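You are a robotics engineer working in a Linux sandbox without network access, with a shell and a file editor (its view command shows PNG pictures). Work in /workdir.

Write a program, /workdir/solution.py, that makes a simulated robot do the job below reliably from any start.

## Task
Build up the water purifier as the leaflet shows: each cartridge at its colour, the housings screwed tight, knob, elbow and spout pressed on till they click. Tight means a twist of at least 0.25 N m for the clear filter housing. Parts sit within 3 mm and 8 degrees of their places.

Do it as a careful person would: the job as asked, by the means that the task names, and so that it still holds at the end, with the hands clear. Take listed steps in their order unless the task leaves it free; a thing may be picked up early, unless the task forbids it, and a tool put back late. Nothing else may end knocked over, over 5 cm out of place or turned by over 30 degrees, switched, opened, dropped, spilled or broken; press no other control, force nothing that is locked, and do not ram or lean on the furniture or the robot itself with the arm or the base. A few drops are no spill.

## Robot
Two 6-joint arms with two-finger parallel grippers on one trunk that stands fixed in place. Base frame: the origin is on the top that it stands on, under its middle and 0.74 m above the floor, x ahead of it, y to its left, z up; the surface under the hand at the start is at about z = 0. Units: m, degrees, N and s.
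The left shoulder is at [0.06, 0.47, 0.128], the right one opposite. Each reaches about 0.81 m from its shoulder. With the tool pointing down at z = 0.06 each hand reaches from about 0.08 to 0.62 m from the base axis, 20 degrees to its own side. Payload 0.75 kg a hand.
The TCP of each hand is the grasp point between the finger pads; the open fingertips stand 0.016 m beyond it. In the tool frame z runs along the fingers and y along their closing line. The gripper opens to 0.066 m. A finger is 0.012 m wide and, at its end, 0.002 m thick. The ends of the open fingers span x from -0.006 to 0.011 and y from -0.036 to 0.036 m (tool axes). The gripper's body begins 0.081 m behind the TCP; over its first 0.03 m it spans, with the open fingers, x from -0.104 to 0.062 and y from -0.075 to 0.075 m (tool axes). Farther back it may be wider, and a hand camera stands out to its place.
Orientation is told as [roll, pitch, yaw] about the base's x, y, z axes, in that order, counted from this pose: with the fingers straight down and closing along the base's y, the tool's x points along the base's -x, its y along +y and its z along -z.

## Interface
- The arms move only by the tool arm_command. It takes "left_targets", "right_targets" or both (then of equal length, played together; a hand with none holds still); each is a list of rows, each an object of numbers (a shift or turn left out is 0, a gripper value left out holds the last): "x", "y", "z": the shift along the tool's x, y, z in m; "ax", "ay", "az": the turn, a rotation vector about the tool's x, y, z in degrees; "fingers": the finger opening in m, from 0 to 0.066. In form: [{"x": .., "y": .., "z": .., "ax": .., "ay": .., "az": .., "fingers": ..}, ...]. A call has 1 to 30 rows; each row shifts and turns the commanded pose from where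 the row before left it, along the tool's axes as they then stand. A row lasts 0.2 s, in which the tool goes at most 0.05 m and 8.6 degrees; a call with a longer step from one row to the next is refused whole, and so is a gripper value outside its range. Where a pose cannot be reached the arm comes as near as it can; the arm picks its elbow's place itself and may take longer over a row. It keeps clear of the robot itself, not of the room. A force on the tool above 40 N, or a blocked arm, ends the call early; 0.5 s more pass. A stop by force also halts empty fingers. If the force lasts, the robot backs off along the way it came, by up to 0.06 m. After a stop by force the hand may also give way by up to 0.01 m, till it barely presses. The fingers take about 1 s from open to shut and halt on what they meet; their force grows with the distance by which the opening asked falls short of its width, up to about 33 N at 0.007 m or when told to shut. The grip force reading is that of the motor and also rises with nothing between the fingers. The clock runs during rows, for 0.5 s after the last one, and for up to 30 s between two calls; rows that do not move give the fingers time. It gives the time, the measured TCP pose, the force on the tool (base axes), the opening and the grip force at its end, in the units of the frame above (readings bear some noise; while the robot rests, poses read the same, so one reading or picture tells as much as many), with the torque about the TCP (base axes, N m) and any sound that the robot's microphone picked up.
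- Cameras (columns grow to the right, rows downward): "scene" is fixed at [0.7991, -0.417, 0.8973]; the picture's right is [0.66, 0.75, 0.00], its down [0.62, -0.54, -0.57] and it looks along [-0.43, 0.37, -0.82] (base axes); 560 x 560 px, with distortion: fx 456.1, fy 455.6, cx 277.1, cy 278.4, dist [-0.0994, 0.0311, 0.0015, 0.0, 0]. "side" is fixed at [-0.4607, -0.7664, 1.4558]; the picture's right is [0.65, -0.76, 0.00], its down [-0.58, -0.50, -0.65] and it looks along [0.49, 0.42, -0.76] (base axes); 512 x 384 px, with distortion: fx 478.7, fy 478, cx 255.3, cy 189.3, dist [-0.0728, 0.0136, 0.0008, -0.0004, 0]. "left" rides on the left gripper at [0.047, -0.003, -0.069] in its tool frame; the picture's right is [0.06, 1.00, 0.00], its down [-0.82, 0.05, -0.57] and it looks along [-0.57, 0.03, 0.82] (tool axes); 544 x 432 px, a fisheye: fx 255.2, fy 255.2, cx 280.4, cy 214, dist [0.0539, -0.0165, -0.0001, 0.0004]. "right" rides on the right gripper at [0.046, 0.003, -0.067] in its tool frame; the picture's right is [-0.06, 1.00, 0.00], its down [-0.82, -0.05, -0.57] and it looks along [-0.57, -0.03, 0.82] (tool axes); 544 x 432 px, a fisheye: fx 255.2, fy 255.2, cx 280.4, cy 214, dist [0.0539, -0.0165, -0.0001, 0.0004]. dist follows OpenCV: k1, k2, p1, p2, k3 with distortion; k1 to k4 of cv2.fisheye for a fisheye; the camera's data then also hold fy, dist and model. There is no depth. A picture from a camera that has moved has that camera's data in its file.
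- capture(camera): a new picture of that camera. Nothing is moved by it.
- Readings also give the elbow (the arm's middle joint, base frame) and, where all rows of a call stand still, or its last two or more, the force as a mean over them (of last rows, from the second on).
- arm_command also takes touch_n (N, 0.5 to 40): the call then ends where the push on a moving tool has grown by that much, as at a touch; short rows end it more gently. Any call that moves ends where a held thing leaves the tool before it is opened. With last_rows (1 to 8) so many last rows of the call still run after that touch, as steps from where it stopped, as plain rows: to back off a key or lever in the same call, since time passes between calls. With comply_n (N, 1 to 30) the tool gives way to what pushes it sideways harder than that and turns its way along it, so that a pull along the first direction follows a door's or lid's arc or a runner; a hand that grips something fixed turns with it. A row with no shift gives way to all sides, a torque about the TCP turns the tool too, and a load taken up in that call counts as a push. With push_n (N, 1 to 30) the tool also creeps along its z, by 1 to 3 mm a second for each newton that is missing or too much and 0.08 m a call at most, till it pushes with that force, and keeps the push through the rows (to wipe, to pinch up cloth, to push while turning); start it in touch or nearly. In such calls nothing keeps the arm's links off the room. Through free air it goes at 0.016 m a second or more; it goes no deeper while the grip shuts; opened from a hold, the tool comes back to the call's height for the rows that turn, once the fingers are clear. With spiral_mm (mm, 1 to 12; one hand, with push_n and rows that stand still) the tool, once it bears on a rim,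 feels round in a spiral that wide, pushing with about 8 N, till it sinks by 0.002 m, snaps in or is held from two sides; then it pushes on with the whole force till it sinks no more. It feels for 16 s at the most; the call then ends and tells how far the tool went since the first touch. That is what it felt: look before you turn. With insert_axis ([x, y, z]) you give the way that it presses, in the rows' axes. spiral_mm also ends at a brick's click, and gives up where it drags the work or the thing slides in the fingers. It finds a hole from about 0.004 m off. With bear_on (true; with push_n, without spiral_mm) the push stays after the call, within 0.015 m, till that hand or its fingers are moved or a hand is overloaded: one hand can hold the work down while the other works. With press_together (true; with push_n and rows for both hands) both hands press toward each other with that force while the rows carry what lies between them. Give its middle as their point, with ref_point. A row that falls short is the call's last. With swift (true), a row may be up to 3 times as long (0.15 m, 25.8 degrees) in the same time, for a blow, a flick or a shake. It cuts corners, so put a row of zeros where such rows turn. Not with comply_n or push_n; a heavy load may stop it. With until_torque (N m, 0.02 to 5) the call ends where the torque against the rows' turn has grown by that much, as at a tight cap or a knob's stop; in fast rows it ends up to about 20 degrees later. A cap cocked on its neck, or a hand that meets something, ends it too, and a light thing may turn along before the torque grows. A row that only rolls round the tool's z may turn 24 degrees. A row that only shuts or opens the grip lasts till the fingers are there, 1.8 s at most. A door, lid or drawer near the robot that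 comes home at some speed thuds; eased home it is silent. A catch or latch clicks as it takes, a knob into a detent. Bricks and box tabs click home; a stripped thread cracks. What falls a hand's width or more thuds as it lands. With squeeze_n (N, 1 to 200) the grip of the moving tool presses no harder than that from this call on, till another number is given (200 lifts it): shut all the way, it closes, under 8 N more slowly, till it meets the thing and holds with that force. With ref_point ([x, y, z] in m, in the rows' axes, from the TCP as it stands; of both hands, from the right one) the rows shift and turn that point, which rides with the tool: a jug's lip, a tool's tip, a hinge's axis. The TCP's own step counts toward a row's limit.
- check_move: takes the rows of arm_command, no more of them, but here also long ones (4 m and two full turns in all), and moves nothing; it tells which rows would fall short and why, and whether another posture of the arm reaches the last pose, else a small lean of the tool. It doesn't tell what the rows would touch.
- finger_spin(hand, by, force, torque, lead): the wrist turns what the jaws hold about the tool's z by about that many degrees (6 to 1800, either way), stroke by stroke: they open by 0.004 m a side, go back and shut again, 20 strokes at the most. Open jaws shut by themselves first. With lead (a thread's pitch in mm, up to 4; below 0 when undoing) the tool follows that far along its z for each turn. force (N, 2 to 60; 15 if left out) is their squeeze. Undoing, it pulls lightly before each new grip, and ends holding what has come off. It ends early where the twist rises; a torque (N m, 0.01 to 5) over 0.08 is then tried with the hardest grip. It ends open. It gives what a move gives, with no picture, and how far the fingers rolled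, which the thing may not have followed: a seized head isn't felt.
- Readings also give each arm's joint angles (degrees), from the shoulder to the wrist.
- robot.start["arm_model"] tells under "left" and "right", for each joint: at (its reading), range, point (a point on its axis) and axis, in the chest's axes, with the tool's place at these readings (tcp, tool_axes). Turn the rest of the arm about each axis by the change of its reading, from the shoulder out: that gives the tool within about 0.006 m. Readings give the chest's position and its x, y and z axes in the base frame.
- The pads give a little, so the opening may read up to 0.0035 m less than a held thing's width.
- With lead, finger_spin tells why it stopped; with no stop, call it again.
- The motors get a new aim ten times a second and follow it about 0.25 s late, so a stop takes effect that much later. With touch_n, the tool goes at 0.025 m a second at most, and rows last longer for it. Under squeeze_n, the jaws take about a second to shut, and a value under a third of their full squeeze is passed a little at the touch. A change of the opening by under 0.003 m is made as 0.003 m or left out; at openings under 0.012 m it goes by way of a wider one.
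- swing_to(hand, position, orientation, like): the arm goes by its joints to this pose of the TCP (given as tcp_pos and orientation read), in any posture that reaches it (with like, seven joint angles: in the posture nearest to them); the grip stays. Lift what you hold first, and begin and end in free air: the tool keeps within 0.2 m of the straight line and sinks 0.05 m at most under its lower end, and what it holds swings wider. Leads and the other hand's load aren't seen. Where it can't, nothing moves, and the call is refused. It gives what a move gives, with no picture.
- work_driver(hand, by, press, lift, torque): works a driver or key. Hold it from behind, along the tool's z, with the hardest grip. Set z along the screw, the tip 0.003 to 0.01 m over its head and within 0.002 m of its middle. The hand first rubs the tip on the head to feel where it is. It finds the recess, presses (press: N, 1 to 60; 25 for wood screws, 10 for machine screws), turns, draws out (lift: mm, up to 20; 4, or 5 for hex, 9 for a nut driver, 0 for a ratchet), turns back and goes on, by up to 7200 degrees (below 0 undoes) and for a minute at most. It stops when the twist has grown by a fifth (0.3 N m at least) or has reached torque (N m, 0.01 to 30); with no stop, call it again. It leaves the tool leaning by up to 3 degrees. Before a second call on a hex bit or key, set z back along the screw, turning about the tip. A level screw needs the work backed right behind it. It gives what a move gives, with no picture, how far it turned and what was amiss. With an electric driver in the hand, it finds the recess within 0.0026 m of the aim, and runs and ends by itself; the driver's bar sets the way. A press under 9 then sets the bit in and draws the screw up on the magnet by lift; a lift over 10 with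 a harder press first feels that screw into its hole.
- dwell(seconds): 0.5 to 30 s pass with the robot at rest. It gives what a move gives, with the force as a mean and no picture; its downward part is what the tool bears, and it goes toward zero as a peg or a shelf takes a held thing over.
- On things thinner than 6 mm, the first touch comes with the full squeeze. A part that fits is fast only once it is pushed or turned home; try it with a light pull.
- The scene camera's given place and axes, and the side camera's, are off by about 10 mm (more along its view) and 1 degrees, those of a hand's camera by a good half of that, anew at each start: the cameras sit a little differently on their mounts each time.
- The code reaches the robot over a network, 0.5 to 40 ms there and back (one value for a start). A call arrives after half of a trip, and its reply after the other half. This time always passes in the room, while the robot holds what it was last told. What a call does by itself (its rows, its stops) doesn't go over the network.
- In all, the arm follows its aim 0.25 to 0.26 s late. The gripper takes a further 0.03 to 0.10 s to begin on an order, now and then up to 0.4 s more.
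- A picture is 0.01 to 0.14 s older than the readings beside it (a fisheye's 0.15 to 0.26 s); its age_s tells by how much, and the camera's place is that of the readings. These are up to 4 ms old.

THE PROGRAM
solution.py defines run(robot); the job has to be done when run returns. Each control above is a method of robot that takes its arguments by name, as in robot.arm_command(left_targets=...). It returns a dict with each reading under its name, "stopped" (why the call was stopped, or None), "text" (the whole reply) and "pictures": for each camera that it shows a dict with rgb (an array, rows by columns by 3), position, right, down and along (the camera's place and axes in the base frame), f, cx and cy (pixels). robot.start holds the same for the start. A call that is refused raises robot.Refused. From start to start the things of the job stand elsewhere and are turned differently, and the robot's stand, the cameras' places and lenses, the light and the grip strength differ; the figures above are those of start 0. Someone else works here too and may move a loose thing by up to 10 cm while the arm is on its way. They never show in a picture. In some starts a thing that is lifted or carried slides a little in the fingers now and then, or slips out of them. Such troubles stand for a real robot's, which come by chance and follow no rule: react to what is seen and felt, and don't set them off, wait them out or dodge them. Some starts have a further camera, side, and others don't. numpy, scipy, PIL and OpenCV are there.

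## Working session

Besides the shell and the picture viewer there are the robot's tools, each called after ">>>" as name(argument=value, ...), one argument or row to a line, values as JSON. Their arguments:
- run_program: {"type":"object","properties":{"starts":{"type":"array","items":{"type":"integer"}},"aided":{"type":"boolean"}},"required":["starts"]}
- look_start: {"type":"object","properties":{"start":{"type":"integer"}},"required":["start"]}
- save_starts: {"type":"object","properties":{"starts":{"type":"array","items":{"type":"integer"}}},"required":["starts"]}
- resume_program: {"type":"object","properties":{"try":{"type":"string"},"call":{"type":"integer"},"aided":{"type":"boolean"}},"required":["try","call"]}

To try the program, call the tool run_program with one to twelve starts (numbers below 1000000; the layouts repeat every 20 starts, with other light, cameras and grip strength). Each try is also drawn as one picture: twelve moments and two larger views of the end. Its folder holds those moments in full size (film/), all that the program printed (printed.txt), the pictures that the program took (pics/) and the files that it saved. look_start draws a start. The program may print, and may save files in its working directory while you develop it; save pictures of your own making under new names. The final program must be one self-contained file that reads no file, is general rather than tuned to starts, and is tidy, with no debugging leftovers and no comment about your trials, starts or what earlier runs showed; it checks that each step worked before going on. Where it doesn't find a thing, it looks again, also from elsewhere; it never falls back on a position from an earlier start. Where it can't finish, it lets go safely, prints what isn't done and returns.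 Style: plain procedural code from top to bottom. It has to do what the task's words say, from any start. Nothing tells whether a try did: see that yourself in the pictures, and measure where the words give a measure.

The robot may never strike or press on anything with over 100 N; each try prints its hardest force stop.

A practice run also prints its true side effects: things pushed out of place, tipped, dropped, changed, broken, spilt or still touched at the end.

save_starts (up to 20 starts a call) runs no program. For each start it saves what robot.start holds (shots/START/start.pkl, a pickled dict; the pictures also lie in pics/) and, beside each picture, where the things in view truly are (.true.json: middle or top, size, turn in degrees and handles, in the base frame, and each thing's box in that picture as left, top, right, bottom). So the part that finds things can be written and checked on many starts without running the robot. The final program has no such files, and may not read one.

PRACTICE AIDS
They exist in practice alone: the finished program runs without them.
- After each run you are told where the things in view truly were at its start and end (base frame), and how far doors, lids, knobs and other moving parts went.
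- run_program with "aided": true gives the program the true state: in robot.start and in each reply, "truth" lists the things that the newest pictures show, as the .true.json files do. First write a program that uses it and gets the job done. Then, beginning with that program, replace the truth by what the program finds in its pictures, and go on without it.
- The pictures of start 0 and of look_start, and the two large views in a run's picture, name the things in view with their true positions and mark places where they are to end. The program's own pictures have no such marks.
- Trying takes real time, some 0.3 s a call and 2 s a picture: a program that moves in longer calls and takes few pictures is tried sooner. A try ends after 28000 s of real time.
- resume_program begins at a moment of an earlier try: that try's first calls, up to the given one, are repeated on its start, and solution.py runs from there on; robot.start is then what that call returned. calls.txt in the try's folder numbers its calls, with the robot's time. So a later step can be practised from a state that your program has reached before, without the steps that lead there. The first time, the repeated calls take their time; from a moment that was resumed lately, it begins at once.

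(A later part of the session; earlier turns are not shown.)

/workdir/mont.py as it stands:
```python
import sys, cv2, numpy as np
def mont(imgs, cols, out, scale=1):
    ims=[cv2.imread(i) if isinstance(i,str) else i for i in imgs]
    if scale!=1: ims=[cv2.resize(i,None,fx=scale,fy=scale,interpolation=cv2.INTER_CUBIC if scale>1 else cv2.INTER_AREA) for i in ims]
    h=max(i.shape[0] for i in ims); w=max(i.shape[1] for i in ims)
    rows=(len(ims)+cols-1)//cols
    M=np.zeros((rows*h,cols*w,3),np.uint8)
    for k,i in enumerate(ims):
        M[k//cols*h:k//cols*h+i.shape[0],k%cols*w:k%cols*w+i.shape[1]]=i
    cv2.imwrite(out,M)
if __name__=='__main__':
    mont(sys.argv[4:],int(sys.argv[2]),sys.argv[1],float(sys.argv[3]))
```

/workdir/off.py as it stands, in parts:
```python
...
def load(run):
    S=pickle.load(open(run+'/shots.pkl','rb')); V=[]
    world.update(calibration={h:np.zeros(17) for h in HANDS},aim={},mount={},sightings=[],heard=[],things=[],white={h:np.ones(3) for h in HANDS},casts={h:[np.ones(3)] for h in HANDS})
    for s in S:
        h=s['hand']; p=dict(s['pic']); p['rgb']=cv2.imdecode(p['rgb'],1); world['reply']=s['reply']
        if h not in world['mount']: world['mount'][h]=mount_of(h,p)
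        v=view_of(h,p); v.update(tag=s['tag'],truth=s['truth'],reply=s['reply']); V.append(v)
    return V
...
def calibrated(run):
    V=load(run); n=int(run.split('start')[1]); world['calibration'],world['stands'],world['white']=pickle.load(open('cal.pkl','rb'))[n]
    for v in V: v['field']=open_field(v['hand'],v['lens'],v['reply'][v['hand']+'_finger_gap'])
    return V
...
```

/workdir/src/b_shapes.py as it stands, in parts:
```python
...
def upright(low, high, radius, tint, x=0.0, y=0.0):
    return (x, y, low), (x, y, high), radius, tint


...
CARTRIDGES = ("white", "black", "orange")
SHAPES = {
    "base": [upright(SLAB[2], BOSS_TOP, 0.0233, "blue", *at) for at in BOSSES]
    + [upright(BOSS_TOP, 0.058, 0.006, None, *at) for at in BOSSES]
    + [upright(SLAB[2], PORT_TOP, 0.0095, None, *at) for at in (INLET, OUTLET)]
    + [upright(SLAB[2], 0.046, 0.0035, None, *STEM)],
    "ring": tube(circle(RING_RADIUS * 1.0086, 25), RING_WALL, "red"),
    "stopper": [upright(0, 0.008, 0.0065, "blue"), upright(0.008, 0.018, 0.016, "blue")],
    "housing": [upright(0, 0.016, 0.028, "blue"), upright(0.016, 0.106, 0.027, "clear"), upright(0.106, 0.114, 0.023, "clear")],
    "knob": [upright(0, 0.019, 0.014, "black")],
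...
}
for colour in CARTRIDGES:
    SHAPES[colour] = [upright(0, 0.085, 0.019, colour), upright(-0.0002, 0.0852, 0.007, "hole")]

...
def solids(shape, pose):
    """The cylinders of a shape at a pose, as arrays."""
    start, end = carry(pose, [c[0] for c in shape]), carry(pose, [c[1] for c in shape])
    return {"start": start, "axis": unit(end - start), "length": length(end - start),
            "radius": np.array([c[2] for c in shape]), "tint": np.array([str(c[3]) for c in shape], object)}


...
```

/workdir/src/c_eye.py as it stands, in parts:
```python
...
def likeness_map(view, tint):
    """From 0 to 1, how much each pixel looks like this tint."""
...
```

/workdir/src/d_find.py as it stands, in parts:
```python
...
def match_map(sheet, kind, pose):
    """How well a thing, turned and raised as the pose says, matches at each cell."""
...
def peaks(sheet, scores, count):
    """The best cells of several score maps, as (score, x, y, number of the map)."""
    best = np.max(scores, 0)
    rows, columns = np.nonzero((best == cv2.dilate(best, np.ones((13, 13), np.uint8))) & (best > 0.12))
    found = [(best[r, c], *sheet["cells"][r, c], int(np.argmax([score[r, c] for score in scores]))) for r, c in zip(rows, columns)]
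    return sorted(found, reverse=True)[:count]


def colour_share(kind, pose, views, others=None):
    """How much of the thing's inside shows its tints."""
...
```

```bash
cd /workdir && cat src/d_find.py src/dev0.py off.py t10.py
```

```text
# ---------------------------------------------------------------- finding things

CELL = 0.002
BENCH = (0.06, 0.64, -0.70, 0.70)     # x and y ranges in which things are looked for
TRAY_TOP = 0.004
LOOSE = [0.01, 0.01, 0.002, 3, 3, 25]


def chart(views, area=BENCH):
    """A top view of an area that is drawn from several pictures, at any height."""
    xs, ys = np.arange(area[0], area[1], CELL), np.arange(area[2], area[3], CELL)
    return {"views": views, "corner": np.array([xs[0], ys[0]]), "cells": np.stack(np.meshgrid(xs, ys, indexing="ij"), -1),
            "rays": {}, "layers": {}}


def layer(sheet, tint, height):
    """The mean and the greatest likeness of a tint over the views, in the plane at this height."""
    level = round(height / CELL)
    if level not in sheet["rays"]:
        coarse = sheet["cells"][::5, ::5]
        points, sheet["rays"][level] = np.dstack([coarse, np.full(coarse.shape[:2], level * CELL)]), []
        for view in sheet["views"]:
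            eye = eye_pose(view)
            nearness = ramp(length(points - eye[:3, 3]), 0.62, 0.3) ** 2
            sheet["rays"][level].append(np.dstack([project(view["lens"], eye, points), nearness]).astype(np.float32))
    if (tint, level) not in sheet["layers"]:
        size = sheet["cells"].shape[1::-1]
        total, weights, best = (np.zeros(size[::-1], np.float32) for _ in range(3))
        for view, coarse in zip(sheet["views"], sheet["rays"][level]):
            fine = cv2.warpAffine(coarse, np.diag([5.0, 5.0, 0])[:2], size, borderMode=cv2.BORDER_REPLICATE)
            weight, value = sample(view["field"], fine) * fine[..., 2], sample(likeness_map(view, tint), fine)
            total, weights, best = total + weight * value, weights + weight, np.maximum(best, value * (weight > 0.1))
        sheet["layers"][tint, level] = total / (weights + 0.1), best
    return sheet["layers"][tint, level]


def match_map(sheet, kind, pose):
    """How well a thing, turned and raised as the pose says, matches at each cell."""
    group = solids(SHAPES[kind], pose)
    ends = np.concatenate([group["start"], group["start"] + group["axis"] * group["length"][:, None]])
    steps = np.arange(0, length(ends[:, :2]).max() + group["radius"].max() + 0.008, CELL)
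    steps = np.concatenate([-steps[:0:-1], steps])
    cells = np.stack(np.meshgrid(steps, steps, indexing="ij"), -1).reshape(-1, 2)
    score, tints = 0, sorted(set(group["tint"]) - {"None"})
    for tint in tints:
        own = group["tint"] == tint
        low, high = ends[np.tile(own, 2), 2].min(), ends[np.tile(own, 2), 2].max()
        shares = (0.97,) if tint == "hole" else (0.6,) if high - low < 0.025 else (0.35, 0.65, 0.95)
        for height in CELL * np.round((low + (high - low) * np.array(shares)) / CELL):
            apart = distances(np.column_stack([cells, np.full(len(cells), height)]), group)
            inside = (apart[:, own].min(1) < 0) & ((apart[:, group["tint"] == "hole"] > 0.002).all(1) | (tint == "hole"))
            around = (apart[:, own].min(1) > 0.002) & (apart[:, own].min(1) < 0.008)
            if tint == "clear":
                around &= apart.min(1) > 0.002
            kernel = inside / max(inside.sum(), 1) - 0.6 * around / max(around.sum(), 1)
            score = score + cv2.filter2D(layer(sheet, tint, height)[0], -1, kernel.reshape(len(steps), -1).astype(np.float32),
                                         borderType=cv2.BORDER_CONSTANT) / len(shares)
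    return score / len(tints)


def peaks(sheet, scores, count):
    """The best cells of several score maps, as (score, x, y, number of the map)."""
    best = np.max(scores, 0)
    rows, columns = np.nonzero((best == cv2.dilate(best, np.ones((13, 13), np.uint8))) & (best > 0.12))
    found = [(best[r, c], *sheet["cells"][r, c], int(np.argmax([score[r, c] for score in scores]))) for r, c in zip(rows, columns)]
    return sorted(found, reverse=True)[:count]


def colour_share(kind, pose, views, others=None):
    """How much of the thing's inside shows its tints."""
    own, values = solids(SHAPES[kind], pose), []
    scene = own if others is None else joined([own, others])
    for view in (view for view in views if in_sight(view, pose[:3, 3])):
        eye = eye_pose(view)
        points = outline(view, kind, pose, others)[0]
        points = points + np.minimum(own["radius"].max() / 2, 0.004) * unit(
            own["start"][np.argmin(distances(points, own), 1)] - points) * (kind not in ("ring", "spout"))
        points = np.concatenate([own["start"] + own["axis"] * own["length"][:, None] * share for share in (0.2, 0.5, 0.8)]
                                + [points] * (kind not in ("ring", "spout")))
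        hits = ray_hits(eye[:3, 3], unit(points - eye[:3, 3]), scene)
        first, pixels = hits.argmin(1), project(view["lens"], eye, points)[None]
        shown = np.isfinite(hits.min(1)) & (first < len(own["tint"])) & (sample(view["field"], pixels)[0] > 0.99)
        for tint in set(scene["tint"][first[shown]]) - {"None"}:
            values.extend(sample(likeness_map(view, tint), pixels)[0][shown & (scene["tint"][first] == tint)])
    return float(np.mean(values)) if values else 0.0


def nearest_views(views, point, count=6):
    def shows(view):
        return in_sight(view, point) and sample(view["field"], project(view["lens"], eye_pose(view), point)[None, None])[0, 0] > 0

    return sorted(filter(shows, views), key=lambda view: length(eye_pose(view)[:3, 3] - point))[:count]


def solids_of(things):
    return joined([solids(SHAPES[thing["kind"]], thing["pose"]) for thing in things]) if things else None


def overlaps(kind, pose, others):
    own = solids(SHAPES[kind], pose)
    cores = np.concatenate([own["start"] + own["axis"] * own["length"][:, None] * share for share in (0.1, 0.5, 0.9)])
    return others is not None and distances(cores, others).min() < 0


def candidates(sheet, kind, count, others):
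    """Fitted poses of things of this kind in the charted area, the most convincing first."""
    found = []
    for rank, (axes, height, bearings) in enumerate(POSTURES[kind]):
        poses = [frame([0, 0, height + TRAY_TOP], about_z(360 * k / bearings) @ axes) for k in range(bearings)]
        poses = [shifted(pose, -(pose[:3, :3] @ middle_of(kind)) * [1, 1, 0]) for pose in poses]
        for score, x, y, number in peaks(sheet, [match_map(sheet, kind, pose) for pose in poses], count + 5):
            pose = shifted(poses[number], [x, y, 0])
            if not overlaps(kind, pose, others):
                views = nearest_views(sheet["views"], carry(pose, middle_of(kind)))
                result = fit(kind, pose, views, LOOSE, (6, 4, 3, 2), others)
                result.update(kind=kind, rank=rank, seed=score, colour=colour_share(kind, result["pose"], views, others))
                result["merit"] = result["share"] * result["colour"]
                found.append(result)
    return sorted(found, key=lambda result: -result["merit"])

# ======== development only ========
import pickle, time
np.set_printoptions(suppress=True,linewidth=200,precision=4)
OUT=open('out.txt','w'); SHOTS=[]
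def say(*a): print(*a,file=OUT,flush=True)
def snap(h,tag):
    call('dwell',seconds=.5); d=world['robot'].capture(camera=h); p=d['pictures'][h]
    SHOTS.append(dict(tag=tag,hand=h,pic={k:(cv2.imencode('.png',v)[1] if k=='rgb' else v) for k,v in p.items()},reply={k:v for k,v in world['reply'].items() if k not in('pictures','text','truth')},truth=d.get('truth')))
def run(robot):
    world.update(robot=robot,reply=robot.start,calibration={h:np.zeros(17) for h in HANDS},aim={},heard=[])
    b=[t for t in robot.start['truth'] if 'base' in t['name']][0]; target=np.r_[b['centre'][:2],.04]
    def go(h,pose):
        q=easy_joints(h,pose); r=swing_joints(h,q)
        if r['stopped']: say(h,q.round(),r['stopped'])
    def polar(h,az,r,z,tilt=0):
        p=SHOULDER[h]*[1,1,0]+about_z(az if h=='right' else -az)@[r,0,z]; return frame(p,leaning(h,p,tilt))
    for h in sorted(HANDS,key=lambda h:-abs(tool(h)[1,3])): go(h,polar(h,15,.25,.28))
    for h in HANDS:
        for az,r,z,t in((-5,.24,.28,0),(-3,.38,.28,-5),(20,.41,.28,-5),(20,.30,.28,0),(45,.26,.28,0),(42,.42,.28,-3),(62,.43,.28,0),(78,.32,.28,0)):
            go(h,polar(h,az,r,z,t)); snap(h,'survey')
        rng=np.random.default_rng(0); C=[]
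        for i in range(1500):
            R=leaning(h,target,rng.uniform(-15,45),rng.uniform(-180,180),rng.uniform(-70,70)); d=rng.uniform(.2,.33)
            pose=frame(target-R@(unit(np.array([-.15,rng.uniform(-.3,.3),1]))*d+[.047,0,-.068]),R); q=easy_joints(h,pose)
            pts=carry(pose,[[x,y,z] for x in(-.104,.07) for y in(-.075,.075) for z in(-.07,-.12)]+[[0,.035,.016],[0,-.035,.016]])
            if q is not None and pts[:,2].min()>.18 and pts[:,0].max()<.53 and pts[:,0].min()>.08 and q[4]>25 and abs(q[3])<70: C.append(q)
        C=np.array(C); W=C*[3,2,2,1.5,1.5,.35]; pick=[int(np.argmax(C[:,5]))]
        while len(pick)<10: pick.append(int(np.argmax(np.min(length(W[:,None]-W[pick]),1))))
        say('cands',len(C)); go(h,polar(h,50,.33,.28))
        for q in sorted(C[pick],key=lambda q:q[5]):
            go(h,pose_at(h,q)); snap(h,'cal')
        go(h,polar(h,50,.33,.28)); go(h,polar(h,15,.25,.28))
    if b['yaw']==-91 and b['centre'][0]>.43:
        p=np.array([.26,.03,.22]); R=leaning('right',p,40); e=np.array([.26,.03,.25])
        go('right',frame(e-R@(np.array([-.4,0,.92])*.24+[.047,0,-.068]),R))
        for g in(.066,.02):
            call('arm_command',left_targets=[{'fingers':g}])
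            for roll in(-135,-45,45,135):
                go('left',frame(p,leaning('left',p,0,roll))); snap('right','gripper')
            snap('left','self')
    pickle.dump(SHOTS,open('shots.pkl','wb'))
import pickle,sys,time,glob,numpy as np,cv2
np.set_printoptions(suppress=True,linewidth=200,precision=3)
from mont import mont
exec(''.join(open(f).read() for f in sorted(glob.glob('src/[a-z]_*.py'))))
LAY=pickle.load(open('layouts.pkl','rb'))
def load(run):
    S=pickle.load(open(run+'/shots.pkl','rb')); V=[]
    world.update(calibration={h:np.zeros(17) for h in HANDS},aim={},mount={},sightings=[],heard=[],things=[],white={h:np.ones(3) for h in HANDS},casts={h:[np.ones(3)] for h in HANDS})
    for s in S:
        h=s['hand']; p=dict(s['pic']); p['rgb']=cv2.imdecode(p['rgb'],1); world['reply']=s['reply']
        if h not in world['mount']: world['mount'][h]=mount_of(h,p)
        v=view_of(h,p); v.update(tag=s['tag'],truth=s['truth'],reply=s['reply']); V.append(v)
    return V
def big(v,s=2,g=1): return cv2.resize(((v['lens']['rgb'][...,::-1]/255.)**g*255).astype(np.uint8),None,fx=s,fy=s,interpolation=cv2.INTER_CUBIC)
def dots(img,uv,s,col=(0,255,0),r=1):
    for u,v in np.asarray(uv).reshape(-1,2):
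        if abs(u)<3000 and abs(v)<3000: cv2.circle(img,(int(round((u+.5)*s-.5)),int(round((v+.5)*s-.5))),r,col,-1)
def crop(v,pt,half=60,s=4,marks=(),g=1):
    img=big(v,s,g)
    for k,m in enumerate(marks): dots(img,m,s,[(0,255,0),(0,0,255),(0,255,255)][k%3])
    u,w=project(v['lens'],eye_pose(v),np.array(pt,float))*s
    return cv2.getRectSubPix(img,(2*half*s,2*half*s),(float(int(u)),float(int(w))))
def calibrated(run):
    V=load(run); n=int(run.split('start')[1]); world['calibration'],world['stands'],world['white']=pickle.load(open('cal.pkl','rb'))[n]
    for v in V: v['field']=open_field(v['hand'],v['lens'],v['reply'][v['hand']+'_finger_gap'])
    return V
def plane(v,pose,xr,yr,res,g=1,grid=10):
    xs,ys=np.arange(*xr,res),np.arange(*yr,res); G=np.stack(np.meshgrid(xs,ys),-1); P=carry(pose,np.concatenate([G,0*G[...,:1]],-1)*1e-3)
    uv=project(v['lens'],eye_pose(v),P).astype(np.float32); im=cv2.remap(((v['lens']['rgb'][...,::-1]/255.)**g*255).astype(np.uint8),uv[...,0],uv[...,1],cv2.INTER_CUBIC)
    if grid:
        for x in range(int(np.ceil(xr[0]/grid))*grid,xr[1],grid):
            for y in range(int(np.ceil(yr[0]/grid))*grid,yr[1],grid):
                cv2.circle(im,(int((x-xr[0])/res),int((y-yr[0])/res)),2 if x==0 or y==0 else 1,(0,0,255) if x==0 or y==0 else (0,255,255) if x%(5*grid)==0 or y%(5*grid)==0 else (0,255,0),-1)
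    return im
def cols(a,b): return np.column_stack([a,b,np.cross(a,b)]).astype(float)
def oldload(run):
    V=[]
    for tag,h,d,last in pickle.load(open(run+'/log.pkl','rb')):
        if h not in HANDS: continue
        p=d['pictures'][h]; world['reply']=last
        if h not in world['mount']: world['mount'][h]=mount_of(h,p)
        v=view_of(h,p); v.update(tag=tag,truth=d['truth'],reply=last); V.append(v)
    return V
def cal3():
    world.update(calibration={h:np.zeros(17) for h in HANDS},aim={},mount={},sightings=[],heard=[],things=[],white={h:np.ones(3) for h in HANDS},casts={h:[np.ones(3)] for h in HANDS}); b=LAY[3][0]
    world['stands']=[flat_pose(*b['centre'][:2],b['yaw'])]
    for v in oldload('runs/005_start3'): sight_base(v)
    calibrate()
def gauge(n):
    b=LAY[n%20][0]; return frame([*(world['stands'][0][:2,3]-b['centre'][:2]),0])
from off import *
NAME={'ring':'ring','stopper':'stopper','housing':'housing','knob':'knob','elbow':'elbow','spout':'spout','white':'white','black':'black filter','orange':'orange'}
def truths(n,kind): return [carry(gauge(n),t['centre']) for t in LAY[n%20] if NAME.get(kind,'#') in t['name']]
if __name__=='__main__':
  for n in map(int,sys.argv[1].split(',')):
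    V=calibrated(f'runs/021_start{n}'); sheet=chart([v for v in V if v['tag']=='survey']); base=dict(kind='base',pose=world['stands'][0])
    for kind in sys.argv[2].split(','):
        t=time.process_time(); T=truths(n,kind); C=candidates(sheet,kind,len(T),solids_of([base]))
        print(n,kind,round(time.process_time()-t,1),'s')
        for c in C[:len(T)+int(sys.argv[3])]:
            d=[c['pivot']-p for p in T] or [c['pivot']]; k=np.argmin(length(np.array(d)))
            print(f"   r{c['rank']} seed {c['seed']:.2f} share {c['share']:.2f} n{c['support']} col {c['colour']:.2f} #{k}",(d[k]*1000).round(1),'tilt',round(angle_between(c['pose'][:3,2],UP),1))
```

```bash
cd /workdir && cat lib2.py && cat t8.py && cat mont.py && python3 -c "
import pickle
L=pickle.load(open('layouts.pkl','rb'))
for t in L[3]: print(t)
"
```

```text
import numpy as np, cv2, pickle, time
from scipy.spatial.transform import Rotation as Rot
np.set_printoptions(suppress=True,linewidth=170)
R0=np.diag([-1.,1.,-1.]); Z=np.array([0,0,1.]); HANDS=('left','right')
def rv2R(v): return Rot.from_rotvec(v,degrees=True).as_matrix()
def R2rv(R): return Rot.from_matrix(R).as_rotvec(degrees=True)
def rpy2R(o): return Rot.from_euler('xyz',o,degrees=True).as_matrix()@R0
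def R2rpy(R): return Rot.from_matrix(R@R0).as_euler('xyz',degrees=True)
def Rz(a): return rv2R([0,0,a])
SH={'left':np.array([.06,.47,.128]),'right':np.array([.06,-.47,.128])}
BAND=np.array([0.15,0.5,0.42,0.15,0.22,0.18])
def sag(q):
    a,b,t=np.sin(np.radians([q[1]+11.3,q[1]+q[2],q[1]+q[2]+q[4]*np.cos(np.radians(q[3]))]))
    return np.array([0,-.8*a-.6*b-.15*t,-.45*b-.15*t,0,-.15*t,0])
def fk0(h,q):
    R1=rv2R([0,0,q[0]]); R2=R1@rv2R([0,q[1],0]); e=SH[h]+R2@[.06,0,.3]
    R3=R2@rv2R([0,q[2],0]); w=e+R3@[0,0,.3]; R6=R3@rv2R([0,0,q[3]])@rv2R([0,q[4],0])@rv2R([0,0,q[5]])
    return w+R6@[0,0,.2],R6
def ik0(h,p,R):
    w=p-0.2*R[:,2]-SH[h]; az=np.arctan2(w[1],w[0]); r=np.hypot(w[0],w[1]); d=np.hypot(r,w[2])
    a,b=np.hypot(.06,.3),.3
    assert d<a+b,('reach',h,p,d)
    q2=np.arctan2(r,w[2])-np.arccos((a*a+d*d-b*b)/(2*a*d)); e=np.pi-np.arccos((a*a+b*b-d*d)/(2*a*b))
    F=Rot.from_euler('ZY',[az,q2+e]).as_matrix()
    q4,q5,q6=Rot.from_matrix(F.T@R).as_euler('ZYZ',degrees=True)
    if abs(q4)>110: q4,q5,q6=(q4%360)-180,-q5,(q6%360)-180
    return np.array([np.degrees(az),np.degrees(q2)-11.31,np.degrees(e)+11.31,q4,q5,q6])
def fk(h,q):
    p,R=fk0(h,q); b,B=S['base'][h]; return B@(p-SH[h])+SH[h]+b,B@R
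def ik(h,p,R):
    b,B=S['base'][h]; return ik0(h,B.T@(p-SH[h]-b)+SH[h],B.T@R)
def azim(h,p): return np.degrees(np.arctan2(*(np.array(p)-SH[h])[1::-1]))
def down(h,p,roll=0.,tilt=0.): return Rz(azim(h,p))@rv2R([0,-tilt,0])@Rz(roll)@R0
def ori(yaw,tilt=0.,roll=0.): return Rz(yaw)@rv2R([0,-tilt,0])@Rz(roll)@R0
S={}; LOG=[]; OUT=open('out.txt','w'); AIM={}
OFF={3:{'left':[-0.38,-0.09,0.01,1.41,-0.59,0.02,-2.13,-1.22,.18,.06,.11],'right':[0.25,0.32,0.2,-0.73,-2.62,0.42,-7.58,.94,.12,-.09,-.41]},
 15:{'left':[2.3,-.1,-.2,-7.2,1.6,1.7,6.2,5.6,-.6,-.2,0],'right':[.3,-.1,.1,-.7,.6,-1.3,2.5,-.2,.4,-.2,.1]}}
def say(*a): print(*a,file=OUT,flush=True)
def init(robot,s):
    S['r']=robot; S['last']=robot.start; S['off']={h:np.array(OFF[s][h][:6]) for h in HANDS}; S['base']={h:(np.array(OFF[s][h][6:9])*1e-3,rv2R([*OFF[s][h][9:],0])) for h in HANDS}
    for h in HANDS: AIM[h]=qtrue(h)
def rpose(h):
    d=S['last']; return np.array(d[h+'_tcp_pos']),rpy2R(d[h+'_orientation'])
def qtrue(h): return ik0(h,*rpose(h))+S['off'][h]
def pose(h): return fk(h,qtrue(h))
def rows_along(h,qs):
    rows=[]; P=[fk0(h,q-S['off'][h]+sag(q)) for q in qs]
    for (p0,Ra),(p1,Rb) in zip(P,P[1:]):
        rows.append(dict(zip(('x','y','z','ax','ay','az'),map(float,np.r_[Ra.T@(p1-p0),R2rv(Ra.T@Rb)]))))
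    return rows
def play(paths,**kw):
    rows={h:rows_along(h,[AIM[h]]+list(q)) for h,q in paths.items()}
    n=len(next(iter(rows.values())))
    for i in range(0,n,30):
        d=S['r'].arm_command(**{h+'_targets':r[i:i+30] for h,r in rows.items()},**kw); S['last']=d
        if d['stopped']: break
    for h,q in paths.items(): AIM[h]=qtrue(h)-sag(qtrue(h)) if d['stopped'] or 'push_n' in kw else q[-1]
    return d
def cmd(h,rows,**kw):
    d=S['r'].arm_command(**{h+'_targets':rows},**kw); S['last']=d
    if d['stopped'] or 'push_n' in kw: AIM[h]=qtrue(h)-sag(qtrue(h))
    return d
def show(h,tag,*names):
    d=S['last'];q,Q=pose(h)
    extra={k:v for k,v in d.items() if not any(k.endswith(e) for e in ('_tcp_pos','_orientation','_contact_force','_wrist_torque','_finger_gap','_finger_force','angles','_elbow','z of','mean force')) and not k.startswith('stopped in') and k not in('stops so far','text','truth','pictures','time_s','chest position','chest axes') and v}
    say(h[0],tag,(q*1000).round(1),'F',d[h+'_contact_force'],'T',d[h+'_wrist_torque'],'g',d[h+'_finger_gap'],d[h+'_finger_force'],'t',d['time_s'],extra or '',*[tr(n) for n in names])
def T(name,k=0): return [t for t in S['last']['truth'] if name in t['name']][k]
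def C(name,k=0): return np.array(T(name,k)['centre'])
def tr(n):
    t=T(*n) if isinstance(n,tuple) else T(n); return f"| {n} {np.round(np.array(t['centre'])*1000)} y{t['yaw']} t{t['tilt']} {t['foot_top_z']}"
def lead(h,g):
    e=g-qtrue(h); return g+np.sign(e)*BAND*(np.abs(e)>.1)
def swings(goals):
    G={h:lead(h,ik(h,np.array(p,float),R)) for h,(p,R) in goals.items()}; n=1
    while True:
        P={h:np.linspace(AIM[h],g,n+1) for h,g in G.items()}
        if all(np.linalg.norm([r['x'],r['y'],r['z']])<.04 and np.linalg.norm([r['ax'],r['ay'],r['az']])<8.3 for h in P for r in rows_along(h,P[h])): break
        n+=1
    return play({h:q[1:] for h,q in P.items()})
def swing(h,p,R): return swings({h:(p,R)})
def track(h,poses):
    qs=[ik(h,p,R) for p,R in poses]; out=[]; prev=qtrue(h); lag=np.clip(AIM[h]-prev,-BAND,BAND)
    for q in qs:
        lag=np.where(np.abs(q-prev)>.03,np.sign(q-prev)*BAND,lag*.5); out.append(q+lag); prev=q
    return out
def lines(goals,step=.02,**kw):
    n=1; A={}
    for h,(p,R) in goals.items():
        p0,Ra=pose(h); R=Ra if R is None else R; rv=R2rv(Ra.T@R); A[h]=(p0,Ra,np.array(p,float),rv)
        n=max(n,int(max(np.linalg.norm(p-p0)/step,np.linalg.norm(rv)/6))+1)
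    return play({h:track(h,[(p0+(p-p0)*t,Ra@rv2R(rv*t)) for t in np.linspace(0,1,n+1)[1:]]) for h,(p0,Ra,p,rv) in A.items()},**kw)
def line(h,p,R=None,step=.02,**kw): return lines({h:(p,R)},step,**kw)
def settle(h,p,R,tol=.0007,n=5):
    g=ik(h,np.array(p,float),R); E=[]
    for it in range(n+1):
        m=qtrue(h); e=fk(h,m)[0]-p; E.append(round(float(np.linalg.norm(e*[1,1,.5]))*1000,1))
        if E[-1]<tol*1000 or it==n: break
        err=g-m; sg=np.sign(err); lag=np.clip(AIM[h]-m,-2*BAND-.3,2*BAND+.3)
        push=np.maximum(BAND+np.abs(err),sg*lag+np.maximum(.7*np.abs(err),.04))
        play({h:[np.where(np.abs(err)>[.04,.04,.04,.12,.12,.3],m+sg*push,m+np.clip(lag,-.6*BAND,.6*BAND))]})
    say('  settle',E)
def sync(h,p=None,R=None):
    q=qtrue(h) if p is None else ik(h,np.array(p,float),R); a,b=fk0(h,q-S['off'][h]+sag(q))
    S['last']=S['r'].swing_to(hand=h,position=list(map(float,a)),orientation=list(map(float,R2rpy(b))),like=list(S['last'][h+'_joint angles'])); AIM[h]=q
def grip(h,g,**kw): return cmd(h,[{'fingers':g}],**kw)
def grips(g,**kw):
    S['last']=S['r'].arm_command(left_targets=[{'fingers':g}],right_targets=[{'fingers':g}],**kw)
def cap(c,tag=''):
    d=S['r'].capture(camera=c); LOG.append((tag,c,d,{k:v for k,v in S['last'].items() if k!='pictures'})); return d
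def save(): pickle.dump(LOG,open('log.pkl','wb'))
def lookat(t,dist,R):
    return np.array(t)-R@np.array([-.57,0,.82])*dist-R@np.array([.047,0,-.068])
def onbase(x,y,z):
    b=T('base'); return rv2R([0,0,b['yaw']])@[x,y,z]+np.r_[b['centre'][:2],0]
KLOG=[]; LIFT=[.005,.01,.015,.02]
def jac(h,q):
    p,R=fk(h,q); J=np.zeros((6,6))
    for j in range(6):
        a,b=fk(h,q+np.eye(6)[j]*.01); J[:,j]=np.r_[a-p,np.radians(R2rv(b@R.T))]/np.radians(.01)
    return J
def klog(h):
    d=S['last']; q=qtrue(h); KLOG.append(np.r_[AIM[h]-q,jac(h,q-S['off'][h]).T@np.r_[d[h+'_contact_force'],d[h+'_wrist_torque']]])
def jmove(G):
    n=1
    while True:
        P={h:np.linspace(AIM[h],g,n+1) for h,g in G.items()}
        if all(np.linalg.norm([r['x'],r['y'],r['z']])<.012 and np.linalg.norm([r['ax'],r['ay'],r['az']])<4 for h in P for r in rows_along(h,P[h])): break
        n+=1
    return play({h:q[1:] for h,q in P.items()})
def shove(side,goal,tilt=15,yaws=None):
    b=T('base'); o=np.r_[b['centre'][:2],0]; y0=b['yaw']; dy=(goal[2]-y0+180)%360-180
    G={}
    for h in HANDS:
        p=onbase(side[h]*.088,.028,.0505); mid=Rz(y0+dy/2)@[side[h]*.088,.028,0]+(o+[*goal[:2],0])/2
        G[h]=(p,ori(azim(h,mid)-dy/2+(yaws or {}).get(h,0),tilt))
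    swings({h:(p+[0,0,.09],R) for h,(p,R) in G.items()})
    lines({h:(p+[0,0,.025],R) for h,(p,R) in G.items()})
    lines(G,.01)
    for h in HANDS: settle(h,*G[h],tol=.002,n=2)
    grips(0.)
    P={h:pose(h) for h in HANDS}
    for dz in LIFT:
        jmove({h:ik(h,P[h][0]+[0,0,dz],P[h][1]) for h in HANDS})
        for h in HANDS: show(h,f'lift {dz}','base')
    for i in range(20):
        N={h:pose(h) for h in HANDS}
        a,b=P['left'][0]-P['right'][0],N['left'][0]-N['right'][0]; turned=np.degrees(np.arctan2(np.cross(a,b)[2],a[:2]@b[:2]))
        c=(N['left'][0]+N['right'][0])/2+Rz(turned)@(o-(P['left'][0]+P['right'][0])/2); c[2]=0
        dc=np.r_[goal[:2],0]-c; da=dy-turned; say('est',(c*1000).round(),round(y0+turned,1),tr('base'),*[(AIM[h]-qtrue(h)).round(1)[:3] for h in HANDS],S['last']['stopped'])
        far=np.linalg.norm(dc)+np.radians(abs(da))*.09
        if far<.006: break
        s=min(1,.045/far); Gq={}
        for h in HANDS:
            p=Rz(da*s)@(N[h][0]-c)+c+dc*s
            Gq[h]=ik(h,p,Rz(turned+da*s)@P[h][1])+AIM[h]-qtrue(h)
        jmove(Gq)
        for h in HANDS: klog(h)
    jmove({h:qtrue(h) for h in HANDS})
    grips(.066)
    lines({h:(pose(h)[0]+[0,0,.09],None) for h in HANDS})
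    show('left','up','base')
def park(h):
    p=SH[h]*[1,1,0]+[.25,0,.25]; swing(h,p,down(h,p))

def pick(h,p,R,g=0.,open=.066,up=.07,**kw):
    swing(h,p+[0,0,up],R); sync(h,p+[0,0,up],R); grip(h,open); line(h,p+[0,0,.012],R); line(h,p,R,.006); settle(h,p,R,.001,3); grip(h,g,**kw)
def held(h,name,k=0):
    p,R=pose(h); v=R.T@(C(name,k)-p); say('held',(v*1000).round(1)); return v
def kfit():
    K=np.array(KLOG); say('K',[np.polyfit(np.radians(K[:,j]),-K[:,6+j],1).round(2) for j in range(6)],len(K)); np.save('klog.npy',K)

def rollto(h,q6,rate=23,dz=0.,**kw):
    q=AIM[h].copy(); n=int(abs(q6-q[5])/rate)+1; d=(q6-q[5])/n
    r=S['r'].arm_command(**{h+'_targets':[{'az':float(d)}|({'z':dz/n} if dz else {})]*n},**kw); S['last']=r
    if r['stopped']: AIM[h]=qtrue(h)-sag(qtrue(h))
    else:
        p,R=fk(h,q); AIM[h]=ik(h,p+R[:,2]*dz,R); AIM[h][5]=q6
    return r
from off import *
CAL={}
for run in sorted(glob.glob('runs/02[01]_start*')):
    V=load(run); n=int(run.split('start')[1]); b=LAY[n%20][0]; assert 'base' in b['name']
    world['stands']=[flat_pose(*b['centre'][:2],b['yaw'])]; t=time.process_time(); sh=[]
    for v in V:
        if v['tag']=='cal':
            f=sight_base(v); sh.append(f"{f['share']:.2f}")
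    t1=time.process_time()-t; s=calibrate(); st=world['stands'][0]
    r=s.fun[34:].reshape(-1,6)
    print(n,len(world['sightings']),min(sh),'rms',np.sqrt((r**2).mean()).round(2),'max',np.abs(r).max().round(1),'base err',((st[:2,3]-b['centre'][:2])*1000).round(1),round(wrap(bearing(st[:,0])-b['yaw']),1),round(t1,1),round(time.process_time()-t-t1,1))
    if 0:
      for h in HANDS: print('   ',(world['calibration'][h]*np.r_[[1]*6,[1e3]*3,1,1,[1e3]*3,1,1,1]).round(1))
    C=np.linalg.inv(s.jac.T@s.jac); E=[]
    for p in([.3,-.4,.03],[.5,-.45,.03],[.3,-.05,.05]):
        p=np.array(p); q=nominal_joints('right',frame(p,leaning('right',p,10))); qv=nominal_joints('right',frame(p+[0,0,.08],leaning('right',p,10)))
        def g(x):
            c=x[17:34]*CALIBRATION_SPREAD; T=foot_pose('right',c)@nominal_pose('right',q+c[OFFSETS]); e=eye_pose(dict(hand='right',joints=qv),c)
            return np.r_[(invert(e)@T)[:3,3]*1e3,T[2,3]*1e3,np.degrees(T[:2,2])]
        J=np.array([(g(s.x+1e-4*d)-g(s.x))/1e-4 for d in np.eye(len(s.x))]).T; E.append(np.sqrt(np.diag(J@C@J.T)).round(2))
    if 0: print('   sd',*E)
    CAL[n]=(world['calibration'],world['stands'],world['white']); print('   ',*[(world['white'][h].round(2),len(world['casts'][h])) for h in HANDS])
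pickle.dump(CAL,open('cal.pkl','wb'))
import sys, cv2, numpy as np
def mont(imgs, cols, out, scale=1):
    ims=[cv2.imread(i) if isinstance(i,str) else i for i in imgs]
    if scale!=1: ims=[cv2.resize(i,None,fx=scale,fy=scale,interpolation=cv2.INTER_CUBIC if scale>1 else cv2.INTER_AREA) for i in ims]
    h=max(i.shape[0] for i in ims); w=max(i.shape[1] for i in ims)
    rows=(len(ims)+cols-1)//cols
    M=np.zeros((rows*h,cols*w,3),np.uint8)
    for k,i in enumerate(ims):
        M[k//cols*h:k//cols*h+i.shape[0],k%cols*w:k%cols*w+i.shape[1]]=i
    cv2.imwrite(out,M)
if __name__=='__main__':
    mont(sys.argv[4:],int(sys.argv[2]),sys.argv[1],float(sys.argv[3]))
{'name': 'purifier base', 'centre': [0.359, -0.014, 0.029], 'size': [0.27, 0.132, 0.058], 'yaw': 43.0, 'tilt': 0, 'foot_top_z': [0.0, 0.058], 'box': [50, -20, 269, 208]}
{'name': 'red sealing ring', 'centre': [0.31, 0.373, 0.013], 'size': [0.056, 0.056, 0.004], 'yaw': -90.0, 'tilt': 0, 'foot_top_z': [0.011, 0.016], 'box': [431, 67, 475, 118]}
{'name': 'white filter cartridge', 'centre': [0.446, 0.319, 0.047], 'size': [0.038, 0.038, 0.085], 'yaw': 173.0, 'tilt': 0, 'foot_top_z': [0.004, 0.089]}
{'name': 'blue cartridge stopper', 'centre': [0.528, 0.237, 0.013], 'size': [0.032, 0.032, 0.018], 'yaw': -92.0, 'tilt': 0, 'foot_top_z': [0.004, 0.022], 'box': [326, 210, 348, 230]}
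{'name': 'red sealing ring', 'centre': [0.31, 0.285, 0.013], 'size': [0.056, 0.056, 0.004], 'yaw': -90.0, 'tilt': 0, 'foot_top_z': [0.011, 0.016], 'box': [373, 55, 422, 105]}
{'name': 'black filter cartridge', 'centre': [0.499, 0.174, 0.047], 'size': [0.038, 0.038, 0.085], 'yaw': -107.0, 'tilt': 0, 'foot_top_z': [0.004, 0.089], 'box': [285, 189, 319, 248]}
{'name': 'blue cartridge stopper', 'centre': [0.448, 0.398, 0.013], 'size': [0.032, 0.032, 0.018], 'yaw': 116.0, 'tilt': 0, 'foot_top_z': [0.004, 0.022]}
{'name': 'red sealing ring', 'centre': [0.31, 0.197, 0.013], 'size': [0.056, 0.056, 0.004], 'yaw': -90.0, 'tilt': 0, 'foot_top_z': [0.011, 0.016], 'box': [306, 46, 356, 96]}
{'name': 'orange filter cartridge', 'centre': [0.511, 0.367, 0.047], 'size': [0.038, 0.038, 0.085], 'yaw': 28.0, 'tilt': 0, 'foot_top_z': [0.004, 0.089], 'box': [425, 220, 444, 245]}
{'name': 'blue cartridge stopper', 'centre': [0.395, 0.197, 0.013], 'size': [0.032, 0.032, 0.018], 'yaw': -90.0, 'tilt': 0, 'foot_top_z': [0.004, 0.022], 'box': [311, 125, 336, 151]}
{'name': 'clear filter housing', 'centre': [0.48, -0.237, 0.061], 'size': [0.056, 0.056, 0.114], 'yaw': -90.0, 'tilt': 0, 'foot_top_z': [0.004, 0.118]}
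{'name': 'clear filter housing', 'centre': [0.48, -0.325, 0.061], 'size': [0.056, 0.056, 0.114], 'yaw': -90.0, 'tilt': 0, 'foot_top_z': [0.004, 0.118], 'box': [21, 176, 39, 186]}
{'name': 'clear filter housing', 'centre': [0.49, -0.399, 0.032], 'size': [0.056, 0.056, 0.114], 'yaw': 139.0, 'tilt': 90, 'foot_top_z': [-0.004, 0.068], 'box': [-14, 172, 17, 197]}
{'name': 'blue inlet elbow', 'centre': [0.373, -0.35, 0.022], 'size': [0.018, 0.042, 0.036], 'yaw': -90.0, 'tilt': 0, 'foot_top_z': [0.004, 0.04], 'box': [-5, 133, 15, 161]}
{'name': 'black flow knob', 'centre': [0.289, -0.427, 0.014], 'size': [0.028, 0.028, 0.019], 'yaw': 29.0, 'tilt': 0, 'foot_top_z': [0.004, 0.023]}
{'name': 'swan neck spout', 'centre': [0.359, -0.255, 0.076], 'size': [0.018, 0.063, 0.13], 'yaw': -90.0, 'tilt': 3, 'foot_top_z': [0.01, 0.143], 'box': [-20, 112, 44, 177]}
```

View /workdir/start0/pics/000_scene.png

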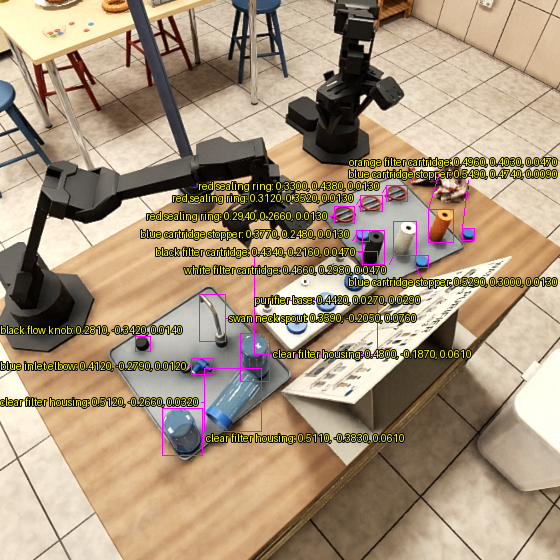

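```bash
cd /workdir && python3 -c "
import pickle
L=pickle.load(open('layouts.pkl','rb'))
ab={'purifier base':'B','red sealing ring':'r','white filter cartridge':'W','black filter cartridge':'K','orange filter cartridge':'O','blue cartridge stopper':'s','clear filter housing':'H','blue inlet elbow':'E','black flow knob':'N','swan neck spout':'S'}
for n in range(20):
    o=[]
    for t in sorted(L[n],key=lambda t:'BrWKOsHENS'.index(ab.get(t['name'],'S'))):
        a=ab.get(t['name'],t['name'])
        s=f\"{a}{int(t['centre'][0]*1000)},{int(t['centre'][1]*1000)}\"
        if a in 'BES' or (a=='H' and t['tilt']>10): s+=f\"y{int(t['yaw'])}\"
        if t['tilt']>4: s+=f\"T{t['tilt']}\"
        o.append(s)
    print(n,' '.join(o))
"
```

```text
0 B442,27y-91 r330,438 r312,352 r294,266 W466,298 K434,216 O496,403 s529,300 s549,474 s377,248 H480,-187 H512,-266y-75T90 H511,-383 E412,-279y-77T90 N281,-342 S359,-205y-90
1 B415,-71y-91 r260,323 r260,235 r260,147 W417,220 K430,147 O441,296 s485,353 s345,235 s345,147 H426,-283 H457,-389 H428,-459 E342,-429y38T90 N257,-474 S305,-302y-89
2 B324,24y-163 r260,423 r260,335 r260,247 W420,340 K430,247 O430,423 s357,399 s360,321 s388,177 H430,-187 H430,-275 H353,-482y-8T90 E360,-266y-82T90 N246,-346 S309,-205y-90
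3 B359,-14y43 r310,373 r310,285 r310,197 W446,319 K499,174 O511,367 s528,237 s448,398 s395,197 H480,-237 H480,-325 H490,-399y139T90 E373,-350y-90 N289,-427 S359,-255y-90
4 B344,2y11 r310,373 r310,285 r310,197 W480,257 K515,174 O450,384 s559,282T37 s396,322 s426,180 H474,-234 H473,-322 H491,-399y149T90 E380,-287y39T90 N301,-372 S353,-252y-90
5 B381,-48y2 r310,323 r310,235 r310,147 W510,210 K480,147 O480,323 s559,298T37 s418,220 s472,88T5 H448,-286y-44T90 H510,-448y78T90 H522,-583y143T90 E377,-371y1T90 N303,-546 S359,-305y-90
6 B339,31y-95 r260,423 r260,335 r260,247 W409,321 K453,241 O427,399 s358,435 s340,356 s462,89 H430,-187 H444,-313y-119T90 H334,-482y-8T90 E368,-315y-35T90 N298,-365 S309,-205y-90
7 B305,-70y170 r260,323 r260,235 r260,147 W401,249 K430,147 O464,348 s337,194 s328,262 s345,147 H430,-287 H400,-370y-26T90 H399,-451y-177T90 E323,-400y-90 N295,-549 S309,-305y-90
8 B362,81y23 r310,473 r310,385 r310,297 W517,368 K501,297 O480,473 s531,460 s388,401 s395,297 H460,-121 H491,-251y117T90 H428,-432y161T90 E374,-212y169T90 N335,-398 S346,-164y-78
9 B383,-12y-44 r310,373 r310,285 r310,197 W468,264 K500,184 O477,341 s513,434 s401,350 s436,195 H480,-237 H484,-326y-172T90 H503,-404 E414,-299y-41T90 N348,-346 S359,-255y-90
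10 B353,85y-86 r260,473 r260,385 r260,297 W463,402 K426,271 O471,473 s344,459 s411,347 s470,46 H430,-137 H430,-225 H430,-313 E354,-222y49T90 N278,-260 S309,-155y-90
11 B334,31y58 r260,423 r260,335 r260,247 W402,336 K441,228 O467,425 s411,419 s340,303 s379,224 H380,-197y-139T89 H430,-275 H379,-348y161T90 E356,-267y-89T90 N247,-292 S309,-205y-90
12 B327,57y160 r260,423 r260,335 r260,247 W472,342 K466,234 O470,412 s345,423 s335,376 s341,234 H430,-187 H435,-263y-160T90 H416,-377y163T90 E351,-288y172T90 N247,-315 S309,-205y-90
13 B380,-48y-20 r310,373 r310,285 r310,197 W520,265 K480,197 O506,384 s442,359 s380,324 s426,187 H455,-241y19T90 H480,-325 H389,-524y-31T90 E373,-350y-90 N298,-386 S359,-255y-90
14 B404,72y-88 r310,473 r310,385 r310,297 W521,393 K457,269 O504,480 s434,329 s387,440 s514,70 H480,-137 H457,-213y-172T90 H480,-313 E386,-294y157T90 N170,-384 S359,-155y-90
15 B320,5y-165 r260,373 r260,285 r260,197 W419,259 K430,197 O433,397 s374,391 s360,301 s345,197 H397,-236y-29T90 H430,-325 H430,-413 E346,-303y-149T90 N295,-403 S309,-255y-90
16 B332,-89y157 r260,323 r260,235 r260,147 W445,260 K451,68 O426,337 s335,359 s323,237 s342,129 H405,-276 H413,-363 H406,-463y-16T90 E340,-404y109T90 N235,-441 S286,-304y-85
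17 B301,52y21 r260,423 r260,335 r260,247 W448,355 K460,229 O399,442 s345,423 s391,294 s397,217 H408,-176y171T90 H430,-275 H433,-369y-26T90 E353,-326y-140T90 N298,-338 S309,-205y-90
18 B337,69y5 r260,423 r260,335 r260,247 W402,351 K430,247 O461,439 s374,442 s336,345 s327,236 H416,-166y-6T90 H415,-274y8T90 H417,-364y-3T90 E337,-263y97T90 N277,-386 S309,-205y-90
19 B321,-88y169 r260,323 r260,235 r260,147 W462,201 K408,142 O445,325 s502,366T5 s394,198 s353,140 H386,-293y-124T89 H430,-375 H414,-450y-161T90 E328,-420y4T90 N230,-462 S309,-305y-90
```

```bash
cd /workdir && python3 - <<'E'
import re
s=open('src/b_shapes.py').read()
s=s.replace('''[upright(0, 0.016, 0.028, "blue"), upright(0.016, 0.106, 0.027, "clear"), upright(0.106, 0.114, 0.023, "clear")]''','''[upright(0, 0.016, 0.028, "blue"), upright(0.016, 0.114, 0.0265, "clear")]''')
s=s.replace('''for colour in CARTRIDGES:
''','''SPOUT_HOLDER = upright(-0.007, 0.013, 0.012, "black")
for colour in CARTRIDGES:
''')
open('src/b_shapes.py','w').write(s)
s=open('src/d_find.py').read()
a=s.index('def colour_share'); b=s.index('def nearest_views')
s=s[:a]+s[b:]
s=s.replace('def match_map(sheet, kind, pose):','def match_map(sheet, shape, pose):').replace('group = solids(SHAPES[kind], pose)\n    ends','group = solids(shape, pose)\n    ends')
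s=s.replace('''        for score, x, y, number in peaks(sheet, [match_map(sheet, kind, pose) for pose in poses], count + 5):''','''        shape = SHAPES[kind] + [SPOUT_HOLDER] * (kind == "spout" and rank == 0)
        for score, x, y, number in peaks(sheet, [match_map(sheet, shape, pose) for pose in poses], count + 5):''')
s=s.replace('''                result.update(kind=kind, rank=rank, seed=score, colour=colour_share(kind, result["pose"], views, others))
                result["merit"] = result["share"] * result["colour"]
''','''                result.update(kind=kind, rank=rank, seed=score, merit=score * result["share"])
''')
open('src/d_find.py','w').write(s)
s=open('t10.py').read().replace(" col {c['colour']:.2f}","")
open('t10.py','w').write(s)
E
python3 t10.py 40,45,48 housing,spout 3
```

```text
40 housing 2.9 s
   r1 seed 0.55 share 0.61 n279 #1 [1.5 0.4 0.4] tilt 90.0
   r0 seed 0.35 share 0.56 n319 #2 [ 1.3  0.5 -2.7] tilt 1.7
   r2 seed 0.29 share 0.62 n287 #2 [ 0.8  1.  -3.5] tilt 179.0
   r0 seed 0.35 share 0.50 n299 #0 [-0.5  1.5 -1.7] tilt 1.7
   r1 seed 0.46 share 0.37 n155 #2 [ 26.3  22.2 -28.3] tilt 89.4
   r2 seed 0.28 share 0.55 n299 #0 [-0.7  1.3 -2.8] tilt 179.1
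40 spout 3.9 s
   r2 seed 0.49 share 0.45 n57 #0 [-134.  -357.8  -67. ] tilt 91.1
   r2 seed 0.49 share 0.33 n46 #0 [-165.8  874.5  -65.3] tilt 89.2
   r2 seed 0.48 share 0.32 n115 #0 [-24.4 582.8 -63.1] tilt 91.2
   r2 seed 0.48 share 0.30 n68 #0 [-50.4 868.8 -63.8] tilt 89.5
45 housing 2.7 s
   r1 seed 0.72 share 0.77 n333 #1 [ 1.4  1.5 -1.4] tilt 92.2
   r1 seed 0.67 share 0.66 n362 #0 [ 0.4 -0.6 -0.7] tilt 89.5
   r1 seed 0.64 share 0.62 n354 #2 [-1.7  0.8  0.7] tilt 91.7
   r1 seed 0.39 share 0.34 n184 #2 [-24.6  64.    1.1] tilt 86.3
   r1 seed 0.41 share 0.33 n191 #2 [-65.6  50.1   1.7] tilt 87.7
   r0 seed 0.41 share 0.24 n132 #2 [-28.   21.5  35.1] tilt 2.2
45 spout 3.7 s
   r1 seed 0.48 share 0.23 n89 #0 [-27.7 423.8 -64.6] tilt 88.7
   r1 seed 0.48 share 0.22 n58 #0 [-132.4  -30.1  -66.3] tilt 89.6
   r2 seed 0.53 share 0.20 n78 #0 [ -11.8 -231.4  -68.3] tilt 89.6
   r2 seed 0.50 share 0.19 n63 #0 [ 160.9 -133.   -66.8] tilt 91.8
48 housing 2.7 s
   r1 seed 0.67 share 0.68 n376 #2 [ 2.6  0.3 -0.6] tilt 90.0
   r1 seed 0.62 share 0.70 n350 #1 [ 1.1  1.6 -1. ] tilt 91.3
   r0 seed 0.36 share 0.54 n311 #0 [ 0.8  0.3 -2.4] tilt 1.9
   r2 seed 0.30 share 0.56 n272 #0 [ 0.9  0.  -3.6] tilt 178.9
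   r1 seed 0.39 share 0.21 n113 #0 [ -0.1 -39.3 -29.6] tilt 89.8
   r0 seed 0.38 share 0.18 n97 #2 [-33.3  14.1  32.8] tilt 2.7
48 spout 3.7 s
   r0 seed 0.46 share 0.48 n170 #0 [-1.1  0.7 -1.8] tilt 3.3
   r1 seed 0.56 share 0.24 n47 #0 [-70.6 833.  -65.3] tilt 88.3
   r2 seed 0.55 share 0.23 n32 #0 [-132.5  832.   -64.5] tilt 91.2
   r1 seed 0.56 share 0.22 n53 #0 [-48.6 831.4 -63.8] tilt 89.7
```

```bash
cd /workdir && cat > t11.py <<'E'
from off import *
ims=[]
for n in (40,48,55):
    V=calibrated(f'runs/021_start{n}'); S=[v for v in V if v['tag']=='survey' and v['hand']=='right']
    for v in (S[1],S[2],S[3]):
        ims.append(v['lens']['rgb'][:260,:,::-1].copy())
    for v,t in ((S[1],'clear'),(S[2],'blue'),(S[3],'steel')):
        ims.append(cv2.cvtColor((likeness_map(v,t)*255*(0.4+0.6*v['field'])).astype(np.uint8)[:260],cv2.COLOR_GRAY2BGR))
mont(ims,3,'v/a.png')
E
python3 t11.py
```

```text
(no output)
```

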